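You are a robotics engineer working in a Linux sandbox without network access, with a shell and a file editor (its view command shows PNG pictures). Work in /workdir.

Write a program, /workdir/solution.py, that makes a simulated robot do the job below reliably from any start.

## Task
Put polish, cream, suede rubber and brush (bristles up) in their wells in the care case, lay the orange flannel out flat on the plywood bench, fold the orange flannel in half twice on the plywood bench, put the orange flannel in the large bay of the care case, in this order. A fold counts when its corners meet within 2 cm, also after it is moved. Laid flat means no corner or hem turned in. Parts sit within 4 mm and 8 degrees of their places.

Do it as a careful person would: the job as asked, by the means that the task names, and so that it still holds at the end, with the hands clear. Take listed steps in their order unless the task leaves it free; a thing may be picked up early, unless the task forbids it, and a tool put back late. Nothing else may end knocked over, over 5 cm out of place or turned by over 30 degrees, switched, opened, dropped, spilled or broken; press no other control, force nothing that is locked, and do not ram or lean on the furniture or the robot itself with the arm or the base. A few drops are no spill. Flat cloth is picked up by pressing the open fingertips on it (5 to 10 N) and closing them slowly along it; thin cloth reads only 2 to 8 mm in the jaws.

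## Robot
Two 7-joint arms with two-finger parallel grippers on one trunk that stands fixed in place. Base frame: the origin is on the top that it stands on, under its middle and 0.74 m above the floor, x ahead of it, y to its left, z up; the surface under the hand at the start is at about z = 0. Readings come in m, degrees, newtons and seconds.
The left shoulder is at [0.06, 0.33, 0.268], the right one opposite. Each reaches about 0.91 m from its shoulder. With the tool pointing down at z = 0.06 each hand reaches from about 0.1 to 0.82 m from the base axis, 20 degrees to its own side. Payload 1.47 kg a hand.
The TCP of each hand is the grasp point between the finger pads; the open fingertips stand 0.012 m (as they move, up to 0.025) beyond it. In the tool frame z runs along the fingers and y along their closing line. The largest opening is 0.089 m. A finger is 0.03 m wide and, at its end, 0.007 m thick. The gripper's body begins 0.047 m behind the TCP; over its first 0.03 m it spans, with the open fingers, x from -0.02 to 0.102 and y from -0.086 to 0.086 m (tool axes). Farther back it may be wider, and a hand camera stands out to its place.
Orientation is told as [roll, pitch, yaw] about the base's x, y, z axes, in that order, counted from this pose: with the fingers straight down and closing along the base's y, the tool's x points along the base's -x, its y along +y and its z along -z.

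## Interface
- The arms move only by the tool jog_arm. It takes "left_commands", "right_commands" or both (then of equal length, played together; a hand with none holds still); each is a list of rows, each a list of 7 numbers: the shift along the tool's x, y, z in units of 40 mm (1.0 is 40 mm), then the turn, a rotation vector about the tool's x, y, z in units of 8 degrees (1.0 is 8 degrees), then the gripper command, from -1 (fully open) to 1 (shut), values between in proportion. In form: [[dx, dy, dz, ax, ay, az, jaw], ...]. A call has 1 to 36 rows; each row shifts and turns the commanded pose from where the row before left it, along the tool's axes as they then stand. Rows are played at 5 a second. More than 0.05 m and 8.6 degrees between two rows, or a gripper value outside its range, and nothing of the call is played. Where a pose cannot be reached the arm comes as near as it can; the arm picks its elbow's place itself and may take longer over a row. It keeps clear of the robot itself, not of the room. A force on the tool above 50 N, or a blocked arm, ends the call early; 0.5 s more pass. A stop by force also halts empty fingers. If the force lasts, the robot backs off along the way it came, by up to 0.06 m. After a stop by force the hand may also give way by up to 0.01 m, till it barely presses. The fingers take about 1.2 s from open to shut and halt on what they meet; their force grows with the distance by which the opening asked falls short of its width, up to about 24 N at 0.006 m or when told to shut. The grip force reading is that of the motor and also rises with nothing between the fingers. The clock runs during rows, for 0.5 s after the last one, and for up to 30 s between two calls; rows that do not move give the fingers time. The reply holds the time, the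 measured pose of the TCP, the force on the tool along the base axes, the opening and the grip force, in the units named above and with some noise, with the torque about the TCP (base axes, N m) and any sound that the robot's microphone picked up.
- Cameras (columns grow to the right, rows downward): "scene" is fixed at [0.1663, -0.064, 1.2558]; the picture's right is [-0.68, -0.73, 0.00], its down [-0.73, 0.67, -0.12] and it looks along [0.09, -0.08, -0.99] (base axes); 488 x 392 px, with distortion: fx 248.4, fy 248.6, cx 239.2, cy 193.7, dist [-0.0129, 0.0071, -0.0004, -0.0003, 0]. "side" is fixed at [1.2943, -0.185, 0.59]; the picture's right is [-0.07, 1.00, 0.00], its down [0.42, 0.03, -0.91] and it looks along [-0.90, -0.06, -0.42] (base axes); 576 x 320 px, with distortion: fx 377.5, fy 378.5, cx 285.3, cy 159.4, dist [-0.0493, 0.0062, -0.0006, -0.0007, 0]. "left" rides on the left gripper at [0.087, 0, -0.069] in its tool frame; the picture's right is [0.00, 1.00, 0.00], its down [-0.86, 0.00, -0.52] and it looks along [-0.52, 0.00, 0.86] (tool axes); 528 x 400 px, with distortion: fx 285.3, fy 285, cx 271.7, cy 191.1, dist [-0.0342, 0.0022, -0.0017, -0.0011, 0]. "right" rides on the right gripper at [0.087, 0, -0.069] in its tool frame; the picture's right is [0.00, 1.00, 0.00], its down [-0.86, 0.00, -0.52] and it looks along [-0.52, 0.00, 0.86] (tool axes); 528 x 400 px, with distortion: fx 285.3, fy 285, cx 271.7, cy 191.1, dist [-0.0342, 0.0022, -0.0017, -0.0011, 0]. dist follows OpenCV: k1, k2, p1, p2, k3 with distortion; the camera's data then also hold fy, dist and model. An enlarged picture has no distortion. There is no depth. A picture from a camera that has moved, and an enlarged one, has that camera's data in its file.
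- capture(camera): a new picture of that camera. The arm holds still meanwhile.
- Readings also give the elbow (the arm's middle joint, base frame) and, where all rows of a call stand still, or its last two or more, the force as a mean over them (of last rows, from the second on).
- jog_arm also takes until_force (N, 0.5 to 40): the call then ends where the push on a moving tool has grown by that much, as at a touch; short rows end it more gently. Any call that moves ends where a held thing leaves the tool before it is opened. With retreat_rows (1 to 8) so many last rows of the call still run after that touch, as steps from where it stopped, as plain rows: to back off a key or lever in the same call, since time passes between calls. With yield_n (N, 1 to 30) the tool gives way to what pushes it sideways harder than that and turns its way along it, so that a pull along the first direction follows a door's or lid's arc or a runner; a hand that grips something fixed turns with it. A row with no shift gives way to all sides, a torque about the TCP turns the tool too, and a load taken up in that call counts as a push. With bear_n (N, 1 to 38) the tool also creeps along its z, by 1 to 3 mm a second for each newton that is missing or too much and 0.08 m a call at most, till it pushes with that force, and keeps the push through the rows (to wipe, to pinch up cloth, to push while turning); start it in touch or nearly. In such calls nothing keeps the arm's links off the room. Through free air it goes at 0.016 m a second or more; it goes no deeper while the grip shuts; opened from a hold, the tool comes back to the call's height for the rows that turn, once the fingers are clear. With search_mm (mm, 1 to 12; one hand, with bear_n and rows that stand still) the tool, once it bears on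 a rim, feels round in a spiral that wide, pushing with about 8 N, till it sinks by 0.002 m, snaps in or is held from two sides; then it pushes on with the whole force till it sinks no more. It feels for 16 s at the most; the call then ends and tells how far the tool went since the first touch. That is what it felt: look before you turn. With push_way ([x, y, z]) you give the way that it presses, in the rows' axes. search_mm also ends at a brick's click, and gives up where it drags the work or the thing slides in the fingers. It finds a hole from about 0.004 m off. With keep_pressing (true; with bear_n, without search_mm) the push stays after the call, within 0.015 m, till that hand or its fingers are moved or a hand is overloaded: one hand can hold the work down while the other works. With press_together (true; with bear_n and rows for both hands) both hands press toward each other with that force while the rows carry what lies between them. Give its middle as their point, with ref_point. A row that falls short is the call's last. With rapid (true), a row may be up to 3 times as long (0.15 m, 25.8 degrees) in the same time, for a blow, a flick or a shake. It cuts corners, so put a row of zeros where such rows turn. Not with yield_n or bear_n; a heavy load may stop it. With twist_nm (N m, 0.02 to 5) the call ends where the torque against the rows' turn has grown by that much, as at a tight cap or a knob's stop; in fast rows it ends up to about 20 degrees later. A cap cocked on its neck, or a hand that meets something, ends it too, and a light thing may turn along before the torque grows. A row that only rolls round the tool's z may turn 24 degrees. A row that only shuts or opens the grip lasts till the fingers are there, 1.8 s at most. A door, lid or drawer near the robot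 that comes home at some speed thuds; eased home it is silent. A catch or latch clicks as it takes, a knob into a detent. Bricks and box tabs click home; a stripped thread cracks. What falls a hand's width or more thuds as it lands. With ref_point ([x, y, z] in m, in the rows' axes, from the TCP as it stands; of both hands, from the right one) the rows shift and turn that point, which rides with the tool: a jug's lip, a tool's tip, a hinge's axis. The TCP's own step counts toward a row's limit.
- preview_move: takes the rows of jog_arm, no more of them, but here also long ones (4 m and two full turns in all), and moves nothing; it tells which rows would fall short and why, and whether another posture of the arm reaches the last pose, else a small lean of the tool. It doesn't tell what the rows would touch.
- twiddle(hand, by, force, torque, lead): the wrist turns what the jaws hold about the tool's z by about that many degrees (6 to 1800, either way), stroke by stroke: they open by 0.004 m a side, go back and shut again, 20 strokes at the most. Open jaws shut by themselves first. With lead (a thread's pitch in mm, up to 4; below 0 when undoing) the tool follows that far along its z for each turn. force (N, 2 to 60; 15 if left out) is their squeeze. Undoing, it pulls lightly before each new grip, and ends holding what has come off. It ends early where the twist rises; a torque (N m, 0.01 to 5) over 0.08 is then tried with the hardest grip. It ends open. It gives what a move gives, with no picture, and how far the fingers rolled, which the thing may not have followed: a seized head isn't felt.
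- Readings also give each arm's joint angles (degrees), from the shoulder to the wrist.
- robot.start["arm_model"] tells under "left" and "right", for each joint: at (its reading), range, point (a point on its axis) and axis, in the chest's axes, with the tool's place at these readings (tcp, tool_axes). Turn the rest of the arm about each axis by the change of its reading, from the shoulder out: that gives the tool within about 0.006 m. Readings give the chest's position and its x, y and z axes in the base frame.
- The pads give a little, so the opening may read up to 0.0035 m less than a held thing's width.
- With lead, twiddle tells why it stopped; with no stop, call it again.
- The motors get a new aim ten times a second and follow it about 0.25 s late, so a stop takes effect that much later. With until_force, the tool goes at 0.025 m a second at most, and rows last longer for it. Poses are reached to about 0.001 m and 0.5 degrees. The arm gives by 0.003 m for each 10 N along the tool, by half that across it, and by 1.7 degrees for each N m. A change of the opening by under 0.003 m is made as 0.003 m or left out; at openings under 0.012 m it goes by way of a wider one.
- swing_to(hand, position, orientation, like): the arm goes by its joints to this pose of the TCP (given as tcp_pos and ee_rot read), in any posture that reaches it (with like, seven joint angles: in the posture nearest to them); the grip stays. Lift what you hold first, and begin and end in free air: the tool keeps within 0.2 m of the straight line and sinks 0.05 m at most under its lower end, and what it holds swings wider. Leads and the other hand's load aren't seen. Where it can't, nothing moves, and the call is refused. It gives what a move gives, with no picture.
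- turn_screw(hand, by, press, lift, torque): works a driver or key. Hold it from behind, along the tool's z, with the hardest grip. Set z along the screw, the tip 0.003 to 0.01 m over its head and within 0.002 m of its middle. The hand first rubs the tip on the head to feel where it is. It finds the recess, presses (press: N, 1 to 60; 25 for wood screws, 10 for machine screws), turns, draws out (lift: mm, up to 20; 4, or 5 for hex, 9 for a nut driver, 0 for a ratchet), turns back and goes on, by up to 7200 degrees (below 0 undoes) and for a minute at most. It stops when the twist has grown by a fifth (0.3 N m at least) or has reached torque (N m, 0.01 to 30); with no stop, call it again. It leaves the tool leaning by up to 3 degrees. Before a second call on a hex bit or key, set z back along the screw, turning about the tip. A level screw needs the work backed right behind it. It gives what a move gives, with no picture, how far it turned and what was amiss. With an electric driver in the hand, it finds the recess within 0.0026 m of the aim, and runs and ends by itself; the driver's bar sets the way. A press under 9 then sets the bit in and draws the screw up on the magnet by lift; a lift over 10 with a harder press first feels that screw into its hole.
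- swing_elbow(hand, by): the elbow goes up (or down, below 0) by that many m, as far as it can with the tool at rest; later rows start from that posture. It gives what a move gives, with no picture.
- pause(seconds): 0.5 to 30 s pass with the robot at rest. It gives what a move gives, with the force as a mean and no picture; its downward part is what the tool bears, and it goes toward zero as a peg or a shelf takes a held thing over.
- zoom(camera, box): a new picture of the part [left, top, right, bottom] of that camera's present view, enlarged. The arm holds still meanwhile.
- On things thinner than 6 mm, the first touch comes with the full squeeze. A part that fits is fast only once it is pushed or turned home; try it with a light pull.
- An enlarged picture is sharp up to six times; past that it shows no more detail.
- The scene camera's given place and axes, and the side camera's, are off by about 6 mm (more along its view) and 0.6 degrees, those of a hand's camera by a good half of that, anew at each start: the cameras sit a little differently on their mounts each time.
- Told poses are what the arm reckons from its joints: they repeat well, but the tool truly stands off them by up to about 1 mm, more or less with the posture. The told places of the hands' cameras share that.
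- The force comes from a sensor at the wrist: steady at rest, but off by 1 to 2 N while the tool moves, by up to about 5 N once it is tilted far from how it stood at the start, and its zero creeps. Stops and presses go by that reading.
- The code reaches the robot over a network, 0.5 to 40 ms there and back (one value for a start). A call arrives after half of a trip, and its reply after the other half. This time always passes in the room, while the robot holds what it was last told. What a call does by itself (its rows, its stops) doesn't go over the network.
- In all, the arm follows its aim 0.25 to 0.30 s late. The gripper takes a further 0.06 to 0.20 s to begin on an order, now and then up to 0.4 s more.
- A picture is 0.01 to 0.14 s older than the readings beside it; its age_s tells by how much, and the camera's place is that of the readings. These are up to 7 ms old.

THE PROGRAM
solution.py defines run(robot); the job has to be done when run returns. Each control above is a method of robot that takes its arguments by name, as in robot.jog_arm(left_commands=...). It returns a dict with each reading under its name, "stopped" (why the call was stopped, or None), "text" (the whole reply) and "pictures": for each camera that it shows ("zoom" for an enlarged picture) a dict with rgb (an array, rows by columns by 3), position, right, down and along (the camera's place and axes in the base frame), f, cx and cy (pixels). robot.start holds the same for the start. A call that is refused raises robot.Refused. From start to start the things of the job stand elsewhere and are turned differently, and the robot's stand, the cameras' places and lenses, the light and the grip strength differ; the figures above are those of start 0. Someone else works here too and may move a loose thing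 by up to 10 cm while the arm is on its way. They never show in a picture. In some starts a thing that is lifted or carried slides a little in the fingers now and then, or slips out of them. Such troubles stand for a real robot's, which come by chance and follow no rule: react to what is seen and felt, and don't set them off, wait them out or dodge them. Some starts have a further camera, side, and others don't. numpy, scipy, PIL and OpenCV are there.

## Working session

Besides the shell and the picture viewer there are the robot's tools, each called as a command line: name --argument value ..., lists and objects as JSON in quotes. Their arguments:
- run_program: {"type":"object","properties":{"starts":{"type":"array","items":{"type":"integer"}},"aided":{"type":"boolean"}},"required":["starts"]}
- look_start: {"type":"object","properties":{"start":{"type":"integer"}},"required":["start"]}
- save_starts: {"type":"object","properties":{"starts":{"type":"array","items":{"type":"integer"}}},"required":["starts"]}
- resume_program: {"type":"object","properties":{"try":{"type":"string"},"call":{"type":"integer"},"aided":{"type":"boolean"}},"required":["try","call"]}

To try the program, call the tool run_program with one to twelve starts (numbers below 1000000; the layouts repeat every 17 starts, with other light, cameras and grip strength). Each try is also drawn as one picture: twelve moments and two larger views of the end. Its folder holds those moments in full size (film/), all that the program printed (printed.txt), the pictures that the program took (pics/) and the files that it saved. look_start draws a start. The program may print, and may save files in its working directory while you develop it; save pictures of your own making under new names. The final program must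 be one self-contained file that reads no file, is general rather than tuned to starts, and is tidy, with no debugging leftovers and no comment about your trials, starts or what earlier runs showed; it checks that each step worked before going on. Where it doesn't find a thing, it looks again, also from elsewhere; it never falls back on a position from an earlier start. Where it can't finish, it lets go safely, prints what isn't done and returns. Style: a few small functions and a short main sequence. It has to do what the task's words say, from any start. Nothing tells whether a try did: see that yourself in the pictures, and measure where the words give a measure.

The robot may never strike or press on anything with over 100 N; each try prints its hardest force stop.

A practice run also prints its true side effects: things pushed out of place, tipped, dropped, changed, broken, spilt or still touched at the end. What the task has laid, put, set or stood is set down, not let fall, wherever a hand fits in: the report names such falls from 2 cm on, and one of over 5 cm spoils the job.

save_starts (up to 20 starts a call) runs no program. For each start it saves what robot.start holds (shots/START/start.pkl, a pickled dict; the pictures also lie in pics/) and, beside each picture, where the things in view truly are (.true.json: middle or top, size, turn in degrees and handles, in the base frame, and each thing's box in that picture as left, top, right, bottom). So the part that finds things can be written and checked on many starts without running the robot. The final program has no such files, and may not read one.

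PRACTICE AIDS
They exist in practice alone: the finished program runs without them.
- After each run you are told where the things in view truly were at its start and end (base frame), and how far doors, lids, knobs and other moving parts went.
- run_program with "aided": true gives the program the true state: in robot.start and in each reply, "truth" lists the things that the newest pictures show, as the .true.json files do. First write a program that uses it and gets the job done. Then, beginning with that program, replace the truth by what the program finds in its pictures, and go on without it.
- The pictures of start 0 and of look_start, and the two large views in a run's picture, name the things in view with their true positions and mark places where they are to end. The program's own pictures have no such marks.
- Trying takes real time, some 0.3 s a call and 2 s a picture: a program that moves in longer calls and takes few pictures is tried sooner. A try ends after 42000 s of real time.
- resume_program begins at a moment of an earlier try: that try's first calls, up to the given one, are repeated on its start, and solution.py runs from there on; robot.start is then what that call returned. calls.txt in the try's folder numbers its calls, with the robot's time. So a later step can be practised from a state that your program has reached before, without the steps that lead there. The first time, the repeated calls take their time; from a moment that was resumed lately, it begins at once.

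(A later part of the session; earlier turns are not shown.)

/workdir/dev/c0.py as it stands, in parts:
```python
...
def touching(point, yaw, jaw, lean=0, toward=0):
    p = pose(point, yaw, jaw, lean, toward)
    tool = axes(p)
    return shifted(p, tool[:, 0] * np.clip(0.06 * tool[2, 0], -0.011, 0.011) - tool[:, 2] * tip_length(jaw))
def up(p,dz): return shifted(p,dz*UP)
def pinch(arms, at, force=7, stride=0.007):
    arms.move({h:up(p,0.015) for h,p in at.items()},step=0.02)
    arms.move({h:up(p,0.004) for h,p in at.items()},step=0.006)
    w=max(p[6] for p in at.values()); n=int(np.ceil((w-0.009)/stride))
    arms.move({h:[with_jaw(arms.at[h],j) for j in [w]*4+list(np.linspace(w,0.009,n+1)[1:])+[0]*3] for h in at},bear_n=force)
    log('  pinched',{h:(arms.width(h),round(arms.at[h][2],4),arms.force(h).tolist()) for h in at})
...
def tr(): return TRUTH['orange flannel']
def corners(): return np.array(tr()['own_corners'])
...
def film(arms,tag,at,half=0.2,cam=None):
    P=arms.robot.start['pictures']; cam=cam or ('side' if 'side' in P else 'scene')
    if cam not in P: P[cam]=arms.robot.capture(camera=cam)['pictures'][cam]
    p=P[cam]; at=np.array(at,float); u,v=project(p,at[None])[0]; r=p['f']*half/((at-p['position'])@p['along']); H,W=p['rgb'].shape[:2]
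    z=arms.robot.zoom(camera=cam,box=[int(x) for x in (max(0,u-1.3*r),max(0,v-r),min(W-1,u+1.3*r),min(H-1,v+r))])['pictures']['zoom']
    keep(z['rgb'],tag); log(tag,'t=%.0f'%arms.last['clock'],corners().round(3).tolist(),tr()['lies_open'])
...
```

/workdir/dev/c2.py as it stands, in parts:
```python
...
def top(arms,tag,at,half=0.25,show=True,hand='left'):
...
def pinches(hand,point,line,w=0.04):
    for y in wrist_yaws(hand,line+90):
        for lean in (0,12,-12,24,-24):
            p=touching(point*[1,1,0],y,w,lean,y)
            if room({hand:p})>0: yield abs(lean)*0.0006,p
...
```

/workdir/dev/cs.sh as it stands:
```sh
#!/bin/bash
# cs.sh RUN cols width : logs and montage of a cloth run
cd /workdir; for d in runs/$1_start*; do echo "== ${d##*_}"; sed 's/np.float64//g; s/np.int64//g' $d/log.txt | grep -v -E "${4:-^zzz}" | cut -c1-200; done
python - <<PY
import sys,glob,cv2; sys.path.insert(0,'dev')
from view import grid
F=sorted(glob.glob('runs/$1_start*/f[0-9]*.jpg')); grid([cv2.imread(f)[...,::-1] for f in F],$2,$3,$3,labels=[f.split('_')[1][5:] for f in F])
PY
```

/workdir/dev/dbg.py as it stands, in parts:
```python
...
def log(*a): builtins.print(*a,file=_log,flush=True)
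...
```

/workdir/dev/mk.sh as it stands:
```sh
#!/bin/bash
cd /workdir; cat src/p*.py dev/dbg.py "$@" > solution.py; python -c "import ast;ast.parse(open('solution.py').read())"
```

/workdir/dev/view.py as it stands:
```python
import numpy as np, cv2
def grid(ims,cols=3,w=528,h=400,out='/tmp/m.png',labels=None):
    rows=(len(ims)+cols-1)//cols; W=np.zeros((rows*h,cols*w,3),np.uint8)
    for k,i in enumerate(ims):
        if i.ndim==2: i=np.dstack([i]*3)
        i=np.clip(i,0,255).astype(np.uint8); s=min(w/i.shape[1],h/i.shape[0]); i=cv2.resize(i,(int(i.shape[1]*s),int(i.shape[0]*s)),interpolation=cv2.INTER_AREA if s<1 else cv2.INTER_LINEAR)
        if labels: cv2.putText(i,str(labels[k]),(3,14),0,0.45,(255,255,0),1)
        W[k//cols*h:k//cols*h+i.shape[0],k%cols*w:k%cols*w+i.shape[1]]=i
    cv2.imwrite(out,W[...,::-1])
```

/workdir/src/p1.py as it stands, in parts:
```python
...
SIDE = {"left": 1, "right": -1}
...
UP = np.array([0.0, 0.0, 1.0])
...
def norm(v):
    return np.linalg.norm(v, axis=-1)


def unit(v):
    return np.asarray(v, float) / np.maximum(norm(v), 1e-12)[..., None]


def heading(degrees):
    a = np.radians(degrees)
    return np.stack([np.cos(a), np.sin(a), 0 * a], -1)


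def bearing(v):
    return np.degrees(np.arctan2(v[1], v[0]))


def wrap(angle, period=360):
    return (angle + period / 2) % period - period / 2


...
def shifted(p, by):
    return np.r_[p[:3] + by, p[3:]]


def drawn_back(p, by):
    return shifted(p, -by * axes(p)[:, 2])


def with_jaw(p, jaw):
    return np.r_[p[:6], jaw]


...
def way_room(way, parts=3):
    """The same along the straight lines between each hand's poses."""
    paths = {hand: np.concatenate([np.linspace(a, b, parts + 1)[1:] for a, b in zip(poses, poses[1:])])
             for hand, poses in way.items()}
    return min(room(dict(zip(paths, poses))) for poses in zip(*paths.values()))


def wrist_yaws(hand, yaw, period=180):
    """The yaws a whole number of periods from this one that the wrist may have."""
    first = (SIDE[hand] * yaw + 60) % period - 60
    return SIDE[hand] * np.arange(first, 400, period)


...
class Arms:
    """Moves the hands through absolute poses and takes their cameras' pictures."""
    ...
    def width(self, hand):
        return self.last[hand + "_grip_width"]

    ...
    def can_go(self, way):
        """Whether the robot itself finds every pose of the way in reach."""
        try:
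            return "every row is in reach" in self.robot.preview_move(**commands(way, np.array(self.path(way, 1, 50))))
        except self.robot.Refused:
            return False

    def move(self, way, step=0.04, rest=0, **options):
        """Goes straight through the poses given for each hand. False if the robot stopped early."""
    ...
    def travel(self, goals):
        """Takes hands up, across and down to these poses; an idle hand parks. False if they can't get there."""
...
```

```bash
cd /workdir; dev/cs.sh 026 6 266 "^ kite| taut t| down t"
```

```text
== start0
s0 t=86 z [0.013, 0.003, 0.021, 0.003] 0.92 area 1.05 sides [0.285 0.283 0.279 0.282] [(1, 1), (3, 1), (0, 1), (2, 18)]
 plan -0.004 -1 {'left': (90.0), 'right': (-270.0)} {'w': 0.04, 'a': 0.017, 'b': 0.027, 'stride': 0.007, 'force': 7}
  pinched {'left': (0.0027, (0.0285), [0.0, 1.0, 7.2]), 'right': (0.0071, (0.0269), [0.1, -0.8, 7.1])}
s1 t=125 z [0.004, 0.003, 0.001, 0.001] 0.96 area 1.08 sides [0.281 0.276 0.291 0.285] [(2, 0), (1, 1), (0, 5), (3, 9)]
 plan 0.02 1 {'left': (90.00000000000003), 'right': (-270.0)} {'w': 0.04, 'a': 0.017, 'b': 0.027, 'stride': 0.007, 'force': 7}
  pinched {'left': (0.0024, (0.0264), [0.9, 0.0, 6.7]), 'right': (0.0024, (0.0269), [1.9, 1.1, 6.2])}
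  SHORT t 146.5 right [   0.5113    0.0947    0.0619 -267.6       0.1998    0.0084    0.    ] [-0.003  -0.0017 -0.0063  0.     -0.2166  0.3913  0.    ] [43.2, 39.8, 0.0, 89.5, 0.3, 51.1, 130.6] [0.3, 
   .239/-0.0 0.245/0.1 0.251/0.2 0.257/0.4 0.263/1.8  [0.0024, 0.0024]
s2 t=181 z [0.006, 0.001, 0.001, 0.002] 0.89 area 1.03 sides [0.287 0.233 0.28  0.274] [(None, 2), (3, 2), (0, 3), (None, 8), (2, 11)]
 plan -0.004 -1 {'left': (90.0), 'right': (-270.0)} {'w': 0.04, 'a': 0.017, 'b': 0.012, 'stride': 0.007, 'force': 7}
  pinched {'left': (0.0088, (0.0279), [1.5, -1.3, 6.7]), 'right': (0.0071, (0.0269), [0.4, -0.4, 7.1])}
s3 t=219 z [0.012, 0.001, 0.001, 0.012] 0.88 area 1.01 sides [0.282 0.222 0.274 0.28 ] [(3, 1), (None, 2), (0, 3), (None, 12), (2, 14)]
  POSTURE right [0.28 0.05 0.14] [ 60.   2.   0. 131.  -0.  47. 150.] [41.3, 2.4, 18.5, 130.7, -1.4, 46.9, 151.4]
 plan -0.008 -1 {'left': (90.0), 'right': (-270.0)} {'w': 0.04, 'a': 0.017, 'b': 0.012, 'stride': 0.007, 'force': 7}
  pinched {'left': (0.008, (0.0288), [1.0, 0.2, 8.7]), 'right': (0.006, (0.0287), [-1.3, -0.3, 7.9])}
s4 t=251 z [0.015, 0.001, 0.012, 0.02] 0.89 area 1.02 sides [0.28  0.222 0.286 0.279] [(None, 2), (3, 2), (2, 3), (0, 4)]
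 plan 0.02 1 {'left': (89.99999999999997), 'right': (-270.0)} {'w': 0.03, 'a': 0.017, 'b': 0.012, 'stride': 0.007, 'force': 7}
  pinched {'left': (0.0032, (0.0263), [-1.1, -0.1, 7.9]), 'right': (0.0128, (0.0271), [-1.5, 0.5, 7.2])}
s5 t=288 z [0.015, 0.014, 0.01, 0.014] 0.88 area 1.01 sides [0.288 0.234 0.26  0.274] [(3, 1), (None, 3), (0, 3), (2, 6), (None, 15)]
  pinched {'left': (0.0027, (0.0297), [0.8, -0.5, 7.3])}
k5 t=318 z [0.015, 0.001, 0.001, 0.027] 0.68 area 0.76 sides [0.26  0.263 0.242 0.122] [(0, 1), (None, 2), (None, 4), (None, 8), (None, 15)]
 plan 0.007 -1 {'left': (225.00017453314672), 'right': (-90.0)} {'w': 0.03, 'a': 0.017, 'b': 0.012, 'stride': 0.007, 'force': 7}
  pinched {'right': (0.0077, (0.0267), [0.5, -0.3, 6.3])}
s6 t=347 z [0.012, 0.001, 0.001, 0.014] 0.7 area 0.79 sides [0.277 0.26  0.244 0.137] [(0, 1), (None, 3), (None, 8), (3, 11), (None, 17)]
 plan 0.007 -1 {'left': (90.0), 'right': (-270.0)} {'w': 0.03, 'a': 0.017, 'b': 0.021, 'stride': 0.007, 'force': 7}
  pinched {'left': (0.002, (0.0265), [0.3, 0.5, 9.9]), 'right': (0.0024, (0.0266), [0.8, 0.8, 6.3])}
   227/0.0 0.233/-0.1 0.239/-0.2 0.245/0.2 0.251/2.0  [0.002, 0.0024]
s7 t=400 z [0.002, 0.001, 0.009, 0.009] 0.99 area 1.10 sides [0.281 0.295 0.284 0.276] [(0, 0), (None, 3), (1, 5), (3, 7), (None, 12)]
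  pinched {'left': (0.002, (0.0284), [-0.5, 0.0, 8.1])}
k7 t=434 z [0.011, 0.001, 0.003, 0.001] 0.38 area 0.40 sides [0.227 0.247 0.161 0.158] [(None, 5), (1, 9), (None, 13), (None, 15), (None, 19)]
end t=449 z [0.001, 0.001, 0.003, 0.001] 0.38 area 0.42 sides [0.227 0.247 0.161 0.158] [(0, 2), (None, 5), (1, 7), (None, 9), (None, 10)]
```

View /tmp/m.png

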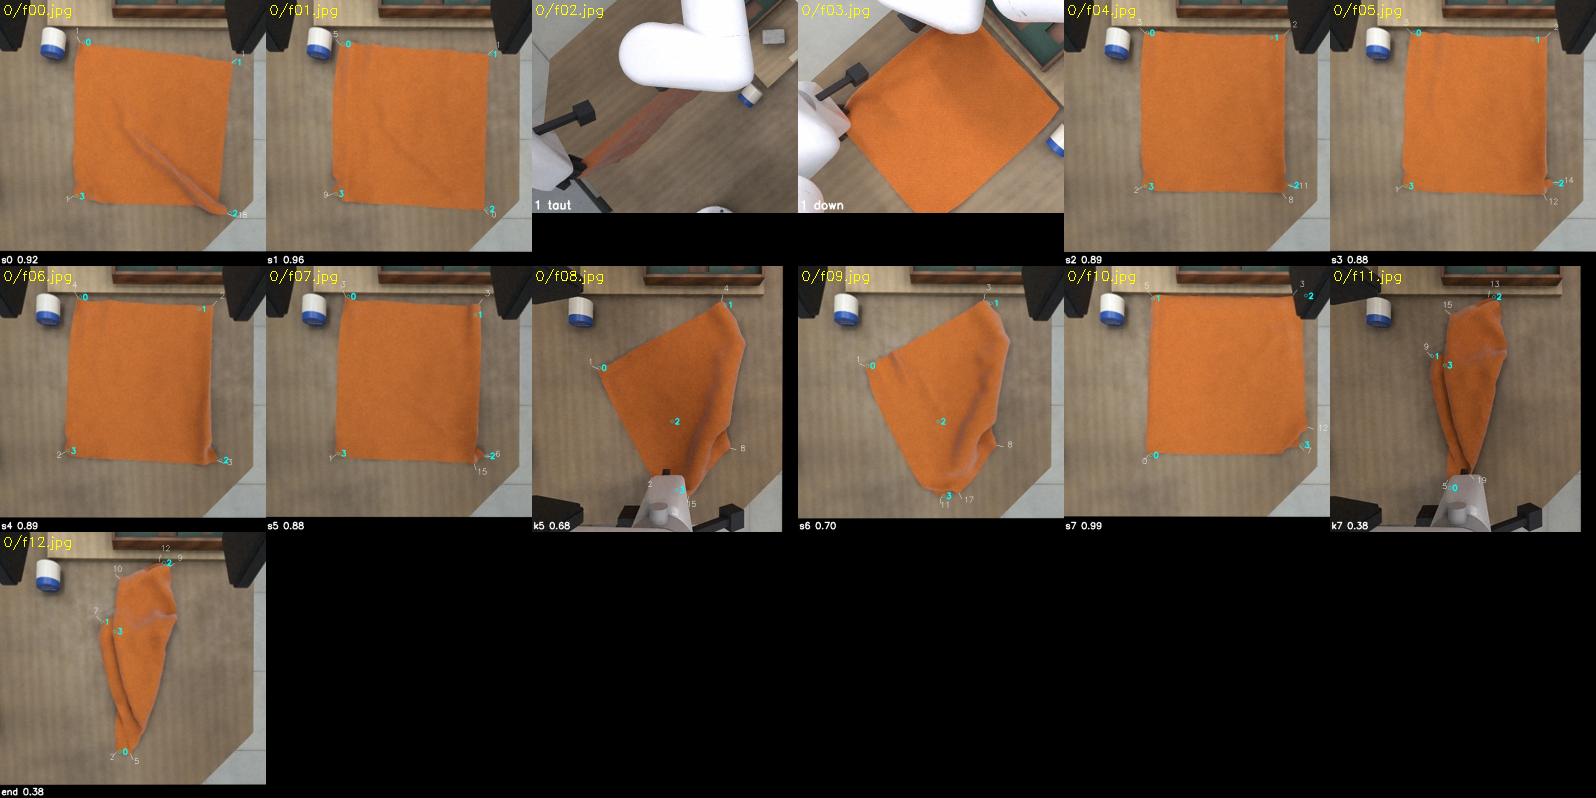

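```bash
cd /workdir; cat > dev/c3.py <<'EOF'
def gaps(): C=corners(); return [round(1000*norm((C[i]-C[j])[:2])) for i,j in itertools.combinations(range(4),2)]
def leaning(point,yaw,lean,toward): return touching(point,yaw,0,lean,toward)
FPROF=[(-0.10,0.175,0),(-0.15,0.165,0),(-0.145,0.135,0),(-0.105,0.11,10),(-0.05,0.05,25),(-0.02,0.02,30),(0,0.004,30)]
def drape_way(end,way,yaw,prof=FPROF): return [leaning(end+s*heading(way)+z*UP,yaw,l,way+180) for s,z,l in prof]
def slip_off(arms,hands,way,w=0.02):
    arms.move({h:with_jaw(arms.at[h],w) for h in hands},rest=2)
    arms.move({h:[drawn_back(arms.at[h],0.03),up(drawn_back(arms.at[h],0.03),0.03)] for h in hands},step=0.012); arms.holding-=set(hands)
def fold(arms,points,line,ends,way,tag,w=0.04,force=7,prof=FPROF,films=True):
    opts={h:[(c,[up(p,0.1),p,up(p,0.04),*drape_way(ends[h],way,p[3]+wrap(way-line,180),prof)]) for c,p in pinches(h,points[h],line,w)] for h in points}; plans=[]
    for combo in itertools.product(*opts.values()):
        wy={h:o[1] for h,o in zip(opts,combo)}; plans.append((min(0.02,way_room(wy,2))-sum(o[0] for o in combo),wy))
    for m,wy in sorted(plans,key=lambda p:-p[0])[:4]:
        if m>-0.012 and arms.travel({h:wy[h][0] for h in wy}) and arms.can_go({h:x[1:] for h,x in wy.items()}): break
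    else: log('no plan',[round(p[0],3) for p in plans][:4]); return False
    pinch(arms,{h:x[1] for h,x in wy.items()},force); arms.holding|=set(wy)
    arms.move({h:[up(arms.at[h],0.04),up(arms.at[h],0.17)] for h in wy},step=0.015,rest=3); mid=np.mean([arms.at[h][:3] for h in wy],0)
    log('  widths',[arms.width(h) for h in wy])
    if films: film(arms,tag+' up',mid-[0,0,0.1],0.15,'side')
    arms.move({h:x[3:] for h,x in wy.items()},step=0.015); mid=np.mean([arms.at[h][:3] for h in wy],0)
    if films: film(arms,tag+' down',mid,0.15,'side')
    slip_off(arms,list(wy),way); return True
EOF
cat > dev/c1.py <<'EOF'
def run(robot):
    arms=Arms(robot); case=np.array([0.442,-0.16]); view=np.array([0.40,case[1]+0.36,0])
    C,T=top(arms,'flat',view,0.2); C[:,2]=0
    L,R=(C[2]+C[3])/2,(C[0]+C[1])/2; e=unit(L-R); span=norm(L-R)-0.044; ym=case[1]+0.36
    fold(arms,{'left':L-0.022*e,'right':R+0.022*e},bearing(e)-90,{h:np.array([0.47,ym+SIDE[h]*span/2,0]) for h in SIDE},0,'f1')
    C,T=top(arms,'fold1',view,0.2); log(gaps()); mid=np.array(tr()['centre'])*[1,1,0]
    fold(arms,{'left':mid},90,{'left':np.array([0.40,ym+0.07,0])},90,'f2')
    C,T=top(arms,'fold2',view,0.15); log(gaps())
EOF
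dev/mk.sh dev/c0.py dev/c2.py dev/c3.py dev/c1.py; awk '$2>120 && $2<127' runs/026_start0/calls.txt | tr '\n' ';'
```

```text
60 123.3 s swing_to;61 123.3 s preview_move;62 124.6 s jog_arm;63 124.6 s capture;64 124.6 s zoom;
```

resume_program --try "026_start0" --call 64 --aided true

```text
start 0: the program ran to its end; ended at 202 s after 46 calls; force stops 0; side effects: none; picture: runs/027_start0/film.png
truly, at the start (base frame, m): red polish tin middle [0.272, -0.315, 0.025], turned 90.0 degrees; blue cream jar middle [0.285, 0.074, 0.02], turned -176.0 degrees; shoe brush middle [0.247, -0.17, 0.028], turned 169.0 degrees; grey suede rubber middle [0.292, -0.058, 0.024], turned -130.0 degrees; orange flannel middle [0.347, 0.228, 0.019], its own corners [[0.432, 0.246, 0.001], [0.34, 0.307, 0.001], [0.243, 0.209, 0.011], [0.421, 0.149, 0.005]], 28% lying open; plywood bench top [0.202, -0.21, 0.0], turned 90.0 degrees; large bay of the care case top [0.442, -0.233, 0.017], turned 90.0 degrees; wooden care case middle [0.442, -0.16, 0.027], turned 90.0 degrees; care kit board middle [0.387, -0.16, 0.006], turned 90.0 degrees
truly, at the end (base frame, m): red polish tin middle [0.272, -0.315, 0.025], turned 90.0 degrees; blue cream jar middle [0.232, 0.068, 0.02], turned 6.0 degrees; shoe brush middle [0.247, -0.17, 0.028], turned 169.0 degrees; grey suede rubber middle [0.292, -0.058, 0.024], turned -130.0 degrees; orange flannel middle [0.405, 0.191, 0.014], its own corners [[0.32, 0.143, 0.01], [0.421, 0.098, 0.001], [0.443, 0.254, 0.001], [0.348, 0.157, 0.016]], 27% lying open; plywood bench top [0.202, -0.21, 0.0], turned 90.0 degrees; large bay of the care case top [0.442, -0.233, 0.017], turned 90.0 degrees; wooden care case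 middle [0.442, -0.16, 0.027], turned 90.0 degrees
truly, parts that move: far heel margin turns from 0 (shut) to 80 (open) degrees: 74.5 at the start, 74.5 to 74.5 on the way, 74.5 at the end; near waist margin turns from 0 (shut) to 80 (open) degrees: 75.9 at the start, 75.9 to 75.9 on the way, 75.9 at the end; far waist margin turns from 0 (shut) to 80 (open) degrees: 74.1 at the start, 74.1 to 74.1 on the way, 74.1 at the end; near ball margin turns from 0 (shut) to 80 (open) degrees: 77.9 at the start, 77.9 to 77.9 on the way, 77.9 at the end
```

```bash
cd /workdir; dev/cs.sh 027 4 400
```

```text
== start0
flat t=126 z [0.004, 0.003, 0.001, 0.001] 0.96 area 1.08 sides [0.279 0.281 0.29  0.284] [(2, 0), (1, 1), (0, 2), (3, 4)]
  pinched {'left': (0.0088, (0.027), [-0.9, -0.1, 7.0]), 'right': (0.0024, (0.0267), [-0.6, 0.7, 5.9])}
  widths [0.0024, 0.0024]
f1 up t=156 [[0.399, 0.064, 0.039], [0.417, 0.075, 0.036], [0.404, 0.366, 0.033], [0.389, 0.345, 0.036]] 0.1
f1 down t=161 [[0.345, 0.049, 0.006], [0.339, 0.059, 0.001], [0.339, 0.353, 0.001], [0.337, 0.337, 0.003]] 0.49
fold1 t=172 z [0.005, 0.001, 0.001, 0.003] 0.5 area 0.57 sides [0.287 0.012 0.295 0.017] [(None, 1), (2, 1), (0, 2), (None, 5)]
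[11, 304, 287, 295, 278, 17]
  pinched {'left': (0.0024, (0.0268), [0.7, 0.2, 5.8])}
  widths [0.0024]
f2 up t=187 [[0.337, 0.183, 0.037], [0.426, 0.104, 0.001], [0.435, 0.305, 0.001], [0.345, 0.211, 0.039]] 0.21
f2 down t=193 [[0.322, 0.145, 0.013], [0.421, 0.098, 0.001], [0.443, 0.254, 0.001], [0.347, 0.16, 0.017]] 0.26
fold2 t=202 z [0.01, 0.001, 0.001, 0.016] 0.27 area 0.30 sides [0.032 0.111 0.158 0.137] [(None, 0), (1, 0), (None, 4), (0, 8), (None, 16)]
[111, 166, 31, 158, 94, 136]
```

View /tmp/m.png

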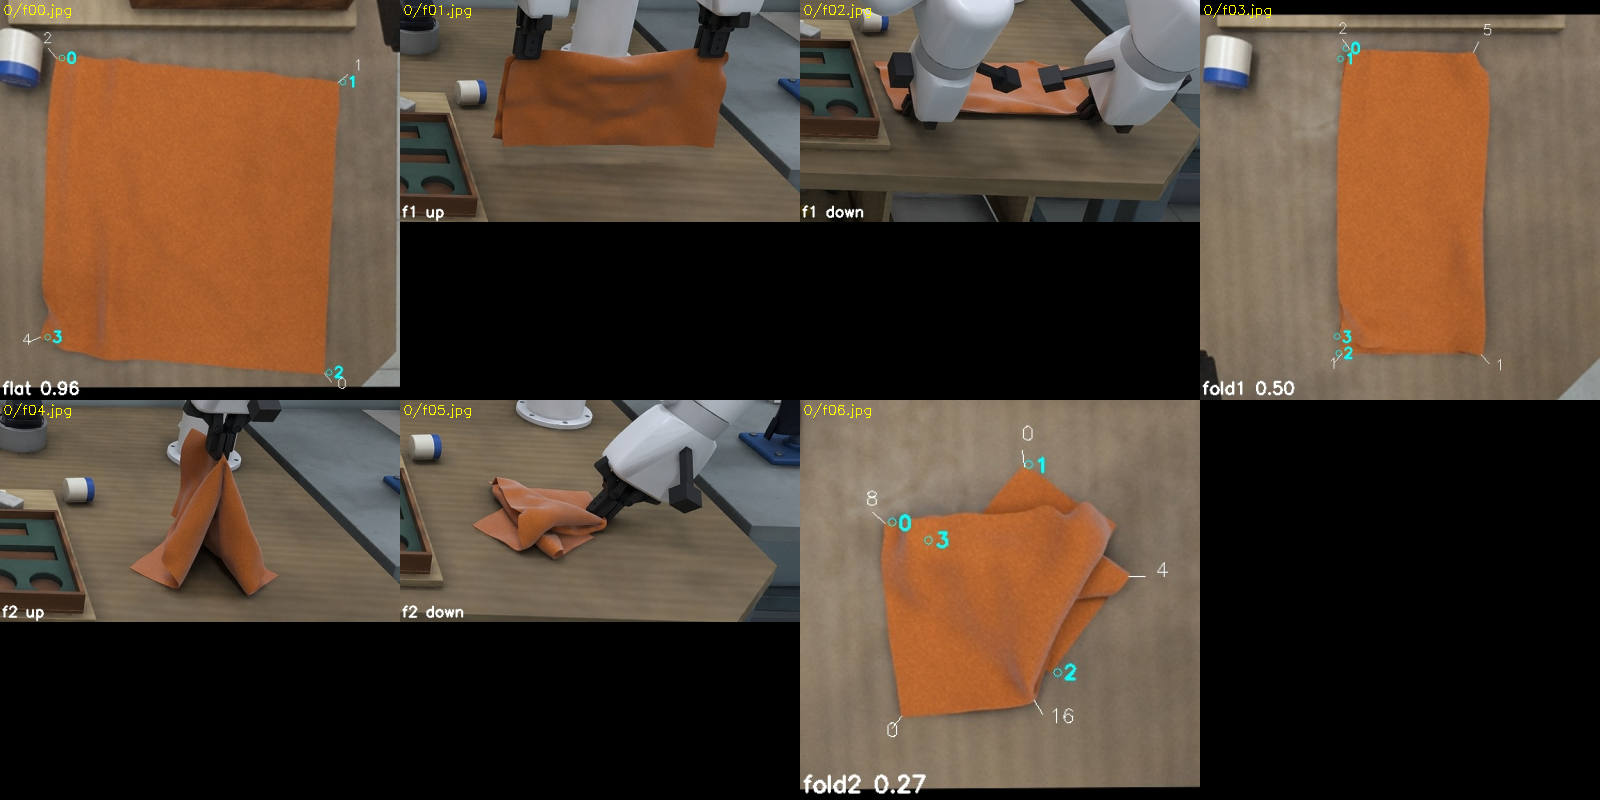

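```bash
cd /workdir; cat > dev/c4.py <<'EOF'
def probe(arms,tag,c,line,w=0.04,force=7,drift=0,stride=0.007,lift=0.045,hand='left',roll=0,lean=0,pic=True):
    """drift: +1 keeps the finger on the +line side still"""
    y=min(wrist_yaws(hand,line+90),key=lambda y:abs(y-180*SIDE[hand]))
    p=touching(np.r_[c[:2],0],y,w,lean,y); arms.travel({hand:up(p,0.05)})
    arms.move({hand:up(p,0.016)},step=0.02); arms.move({hand:up(p,0.006)},step=0.006); q=arms.at[hand]
    n=int(np.ceil((w-0.009)/stride)); J=[w]*4+list(np.linspace(w,0.009,n+1)[1:])+[0]*3
    arms.move({hand:[with_jaw(shifted(q,drift*(w-max(j,0.003))/2*heading(line)),j) for j in J]},bear_n=force); w0=arms.width(hand); q=arms.at[hand]
    ok=arms.move({hand:up(q,lift)},step=0.01,rest=3); w1=arms.width(hand)
    if pic: film(arms,'%s %.1f %.1f'%(tag,w0*1e3,w1*1e3),[c[0],c[1],0.025],0.075,'side')
    log('PROBE',tag,w0,w1,ok,round(q[2],4))
    arms.move({hand:up(q,0.003)},step=0.01); q=arms.at[hand]
    arms.move({hand:[with_jaw(shifted(q,-drift*j/2*heading(line)),j) for j in [0,0,0]+list(np.linspace(0.009,w,n+1))+[w]]},bear_n=4)
    arms.move({hand:up(arms.at[hand],0.05)},step=0.015)
EOF
cat > dev/c1.py <<'EOF'
def run(robot):
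    arms=Arms(robot); case=np.array([0.442,-0.16]); view=np.array([0.40,case[1]+0.36,0]); x0=0.340
    arms.robot.capture(camera='scene')
    probe(arms,'F14',[0.41,0.20],90,force=14)
    probe(arms,'F25 w60',[0.41,0.20],90,w=0.06,force=25)
    probe(arms,'along a5',[x0+0.005,0.20],90)
    probe(arms,'perp inner still',[x0+0.012,0.20],0,drift=1)
    probe(arms,'perp sym',[x0+0.012,0.27],0)
    probe(arms,'perp inner still w60',[x0+0.02,0.12],0,w=0.06,drift=1)
    probe(arms,'fold along',[0.483-0.008,0.20],90)
    probe(arms,'fold perp',[0.483-0.012,0.12],0,drift=-1)
    top(arms,'end',view,0.2)
EOF
dev/mk.sh dev/c0.py dev/c2.py dev/c3.py dev/c4.py dev/c1.py; awk '$2>168 && $2<174' runs/027_start0/calls.txt | tr '\n' ';'
```

```text
85 168.3 s swing_to;86 170.2 s swing_to;87 170.2 s preview_move;88 171.5 s jog_arm;89 171.5 s capture;90 171.5 s zoom;
```

```bash
cd /workdir; ls; ls dev src; wc -l src/*.py dev/c*.py; cat dev/c0.py dev/c4.py dev/c1.py
```

```text
dev
pics
runs
shots
solution.py
src
start0
dev:
c0.py
c1.py
c2.py
c3.py
c4.py
cl.py
cs.sh
dbg.py
e1.py
e2.py
e3.py
e4.py
e5.py
e6.py
e7.py
ed.py
fv.py
kin.py
ld.py
lib0.py
lib1.py
mk.sh
model.py
mont.py
off.py
see.py
sl.sh
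tp.py
view.py
x1.py
x2.py
x3.py
x4.py
x5.py

src:
p1.py
p2.py
p3.py
p4.py
  287 src/p1.py
  111 src/p2.py
  282 src/p3.py
  212 src/p4.py
   79 dev/c0.py
   12 dev/c1.py
  126 dev/c2.py
   21 dev/c3.py
   13 dev/c4.py
   54 dev/cl.py
 1197 total
# experimental cloth primitives
def touching(point, yaw, jaw, lean=0, toward=0):
    p = pose(point, yaw, jaw, lean, toward)
    tool = axes(p)
    return shifted(p, tool[:, 0] * np.clip(0.06 * tool[2, 0], -0.011, 0.011) - tool[:, 2] * tip_length(jaw))
def up(p,dz): return shifted(p,dz*UP)
def pinch(arms, at, force=7, stride=0.007):
    arms.move({h:up(p,0.015) for h,p in at.items()},step=0.02)
    arms.move({h:up(p,0.004) for h,p in at.items()},step=0.006)
    w=max(p[6] for p in at.values()); n=int(np.ceil((w-0.009)/stride))
    arms.move({h:[with_jaw(arms.at[h],j) for j in [w]*4+list(np.linspace(w,0.009,n+1)[1:])+[0]*3] for h in at},bear_n=force)
    log('  pinched',{h:(arms.width(h),round(arms.at[h][2],4),arms.force(h).tolist()) for h in at})
FILM=[]
def tr(): return TRUTH['orange flannel']
def corners(): return np.array(tr()['own_corners'])
def keep(im,tag):
    im=im.copy(); cv2.putText(im,tag,(3,im.shape[0]-8),0,0.7,(255,255,255),2); cv2.imwrite('f%02d.jpg'%len(FILM),im[...,::-1]); FILM.append(tag)
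def film(arms,tag,at,half=0.2,cam=None):
    P=arms.robot.start['pictures']; cam=cam or ('side' if 'side' in P else 'scene')
    if cam not in P: P[cam]=arms.robot.capture(camera=cam)['pictures'][cam]
    p=P[cam]; at=np.array(at,float); u,v=project(p,at[None])[0]; r=p['f']*half/((at-p['position'])@p['along']); H,W=p['rgb'].shape[:2]
    z=arms.robot.zoom(camera=cam,box=[int(x) for x in (max(0,u-1.3*r),max(0,v-r),min(W-1,u+1.3*r),min(H-1,v+r))])['pictures']['zoom']
    keep(z['rgb'],tag); log(tag,'t=%.0f'%arms.last['clock'],corners().round(3).tolist(),tr()['lies_open'])
def top(arms,tag,at,half=0.23):
    at=np.r_[at[:2],0]
    pic=next(views(arms,at,0.36,half*1.05,('left',),slants=(0,-8,8)))
    plan,pl=from_above(pic,at,half,half/250); im=plan['rgb'].copy(); C=corners()
    for i,k in enumerate(C):
        u=((on_plane(pic,project(pic,k[None]),0)[0]-pl[0,0])[:2]/(half/250)).astype(int); cv2.circle(im,tuple(u.tolist()),4,(0,255,255),1); cv2.putText(im,str(i),tuple((u+6).tolist()),0,0.5,(0,255,255),1)
    keep(im,tag+' %.2f'%tr()['lies_open']); pickle.dump((pic,tr()),open('top%02d.pkl'%(len(FILM)-1),'wb'))
    log(tag,'t=%.0f'%arms.last['clock'],C.round(3).tolist(),tr()['lies_open'],'sides',norm(C-np.roll(C,1,0)).round(3),'diag',norm(C[:2]-C[2:]).round(3))
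    return C
def lay_way(place,ahead,span,yaw,hand,prof):
    """place: middle of the flat cloth; ahead: +1 forward, -1 backward"""
    return [touching([place[0]+ahead*x,place[1]+SIDE[hand]*span/2,z],yaw,0,l if ahead>0 else lb,180) for x,z,l,lb in prof]
PROF=[(-0.10,0.30,25,-15),(-0.17,0.275,35,-25),(-0.12,0.245,30,-20),(-0.03,0.17,20,-10),(0.05,0.07,10,0),(0.09,0.025,0,5),(0.115,0.003,0,5)]
def spread_plans(tips,place,w=0.04,a=0.018,b=0.025):
    plans=[]
    for (L,iL),(R,iR) in (tips,tips[::-1]):
        spin=wrap(90-bearing(L-R)); ahead=1 if abs(wrap(bearing(heading(iL)+heading(iR))+spin))>90 else -1
        opts={}
        for h,P,into in (('left',L,iL),('right',R,iR)):
            goal=bearing([-ahead,-SIDE[h]]); d=spin+wrap(goal-into-spin); back=turn(-d*UP)
            c=P*[1,1,0]+back@[-ahead*b,-SIDE[h]*a,0]; opts[h]=[]
            for ye in wrist_yaws(h,90):
                for lean in (0,12,-12,24,-24):
                    p=touching(c,ye-d,w,lean,ye-d); way=[up(p,0.1),p,up(p,0.05),*lay_way(place,ahead,0.24,ye,h,PROF)]
                    m=way_room({h:way},2)
                    if m>-0.004: opts[h].append((way,abs(lean)*0.0006))
        for (l,cl),(r,cr) in itertools.product(opts['left'],opts['right']):
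            plans.append((min(0.02,way_room({'left':l,'right':r},2))-cl-cr,l,r,ahead))
    return sorted(plans,key=lambda p:-p[0])
def stretch(arms,first,most=0.3):
    f=lambda: (arms.force('right')[1]-arms.force('left')[1])/2
    f0=f(); d=first; s=''
    while d<most:
        arms.move({h:shifted(arms.at[h],[0,SIDE[h]*0.003,0]) for h in SIDE},rest=2); d+=0.006; s+='%.3f/%.1f '%(d,f()-f0)
        if f()-f0>1.5: break
    log('  ',s[-80:],[arms.width(h) for h in SIDE]); return norm((arms.at['left']-arms.at['right'])[:2])
def release(arms,hands,w=0.035,force=4):
    arms.move({h:[with_jaw(arms.at[h],j) for j in [0,0,0,0.009,0.016,0.023,0.03,w,w]] for h in hands},bear_n=force)
    arms.move({h:up(arms.at[h],0.05) for h in hands},step=0.015)
def spread(arms,tips,place,tag,films=True,**kw):
    for m,l,r,ahead in spread_plans(tips,place,**kw)[:6]:
        if m>-0.012 and arms.travel({'left':l[0],'right':r[0]}) and arms.can_go({'left':l[1:],'right':r[1:]}): break
    else: log('no plan'); return False
    log(' plan',round(m,3),ahead,l[1].round(3),r[1].round(3),l[3][3],r[3][3])
    yaw={'left':l[3][3],'right':r[3][3]}; way=lambda d:{h:lay_way(place,ahead,d,yaw[h],h,PROF) for h in SIDE}
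    pinch(arms,{'left':l[1],'right':r[1]})
    d=min(0.21,norm((l[1]-r[1])[:2]))
    arms.move({h:[up(arms.at[h],0.05),way(d)[h][0]] for h in SIDE},step=0.025,rest=3)
    d=stretch(arms,d)-0.004
    if films: film(arms,tag+' taut',[place[0]-ahead*0.13,place[1],0.16])
    arms.move({h:p[1:4] for h,p in way(d).items()},step=0.02)
    if films: film(arms,tag+' half',[*place[:2],0.1])
    arms.move({h:p[4:] for h,p in way(d).items()},step=0.02)
    if films: film(arms,tag+' down',[*place[:2],0.03],0.17)
    release(arms,SIDE)
    return True
def probe(arms,tag,c,line,w=0.04,force=7,drift=0,stride=0.007,lift=0.045,hand='left',roll=0,lean=0,pic=True):
    """drift: +1 keeps the finger on the +line side still"""
    y=min(wrist_yaws(hand,line+90),key=lambda y:abs(y-180*SIDE[hand]))
    p=touching(np.r_[c[:2],0],y,w,lean,y); arms.travel({hand:up(p,0.05)})
    arms.move({hand:up(p,0.016)},step=0.02); arms.move({hand:up(p,0.006)},step=0.006); q=arms.at[hand]
    n=int(np.ceil((w-0.009)/stride)); J=[w]*4+list(np.linspace(w,0.009,n+1)[1:])+[0]*3
    arms.move({hand:[with_jaw(shifted(q,drift*(w-max(j,0.003))/2*heading(line)),j) for j in J]},bear_n=force); w0=arms.width(hand); q=arms.at[hand]
    ok=arms.move({hand:up(q,lift)},step=0.01,rest=3); w1=arms.width(hand)
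    if pic: film(arms,'%s %.1f %.1f'%(tag,w0*1e3,w1*1e3),[c[0],c[1],0.025],0.075,'side')
    log('PROBE',tag,w0,w1,ok,round(q[2],4))
    arms.move({hand:up(q,0.003)},step=0.01); q=arms.at[hand]
    arms.move({hand:[with_jaw(shifted(q,-drift*j/2*heading(line)),j) for j in [0,0,0]+list(np.linspace(0.009,w,n+1))+[w]]},bear_n=4)
    arms.move({hand:up(arms.at[hand],0.05)},step=0.015)
def run(robot):
    arms=Arms(robot); case=np.array([0.442,-0.16]); view=np.array([0.40,case[1]+0.36,0]); x0=0.340
    arms.robot.capture(camera='scene')
    probe(arms,'F14',[0.41,0.20],90,force=14)
    probe(arms,'F25 w60',[0.41,0.20],90,w=0.06,force=25)
    probe(arms,'along a5',[x0+0.005,0.20],90)
    probe(arms,'perp inner still',[x0+0.012,0.20],0,drift=1)
    probe(arms,'perp sym',[x0+0.012,0.27],0)
    probe(arms,'perp inner still w60',[x0+0.02,0.12],0,w=0.06,drift=1)
    probe(arms,'fold along',[0.483-0.008,0.20],90)
    probe(arms,'fold perp',[0.483-0.012,0.12],0,drift=-1)
    top(arms,'end',view,0.2)
```

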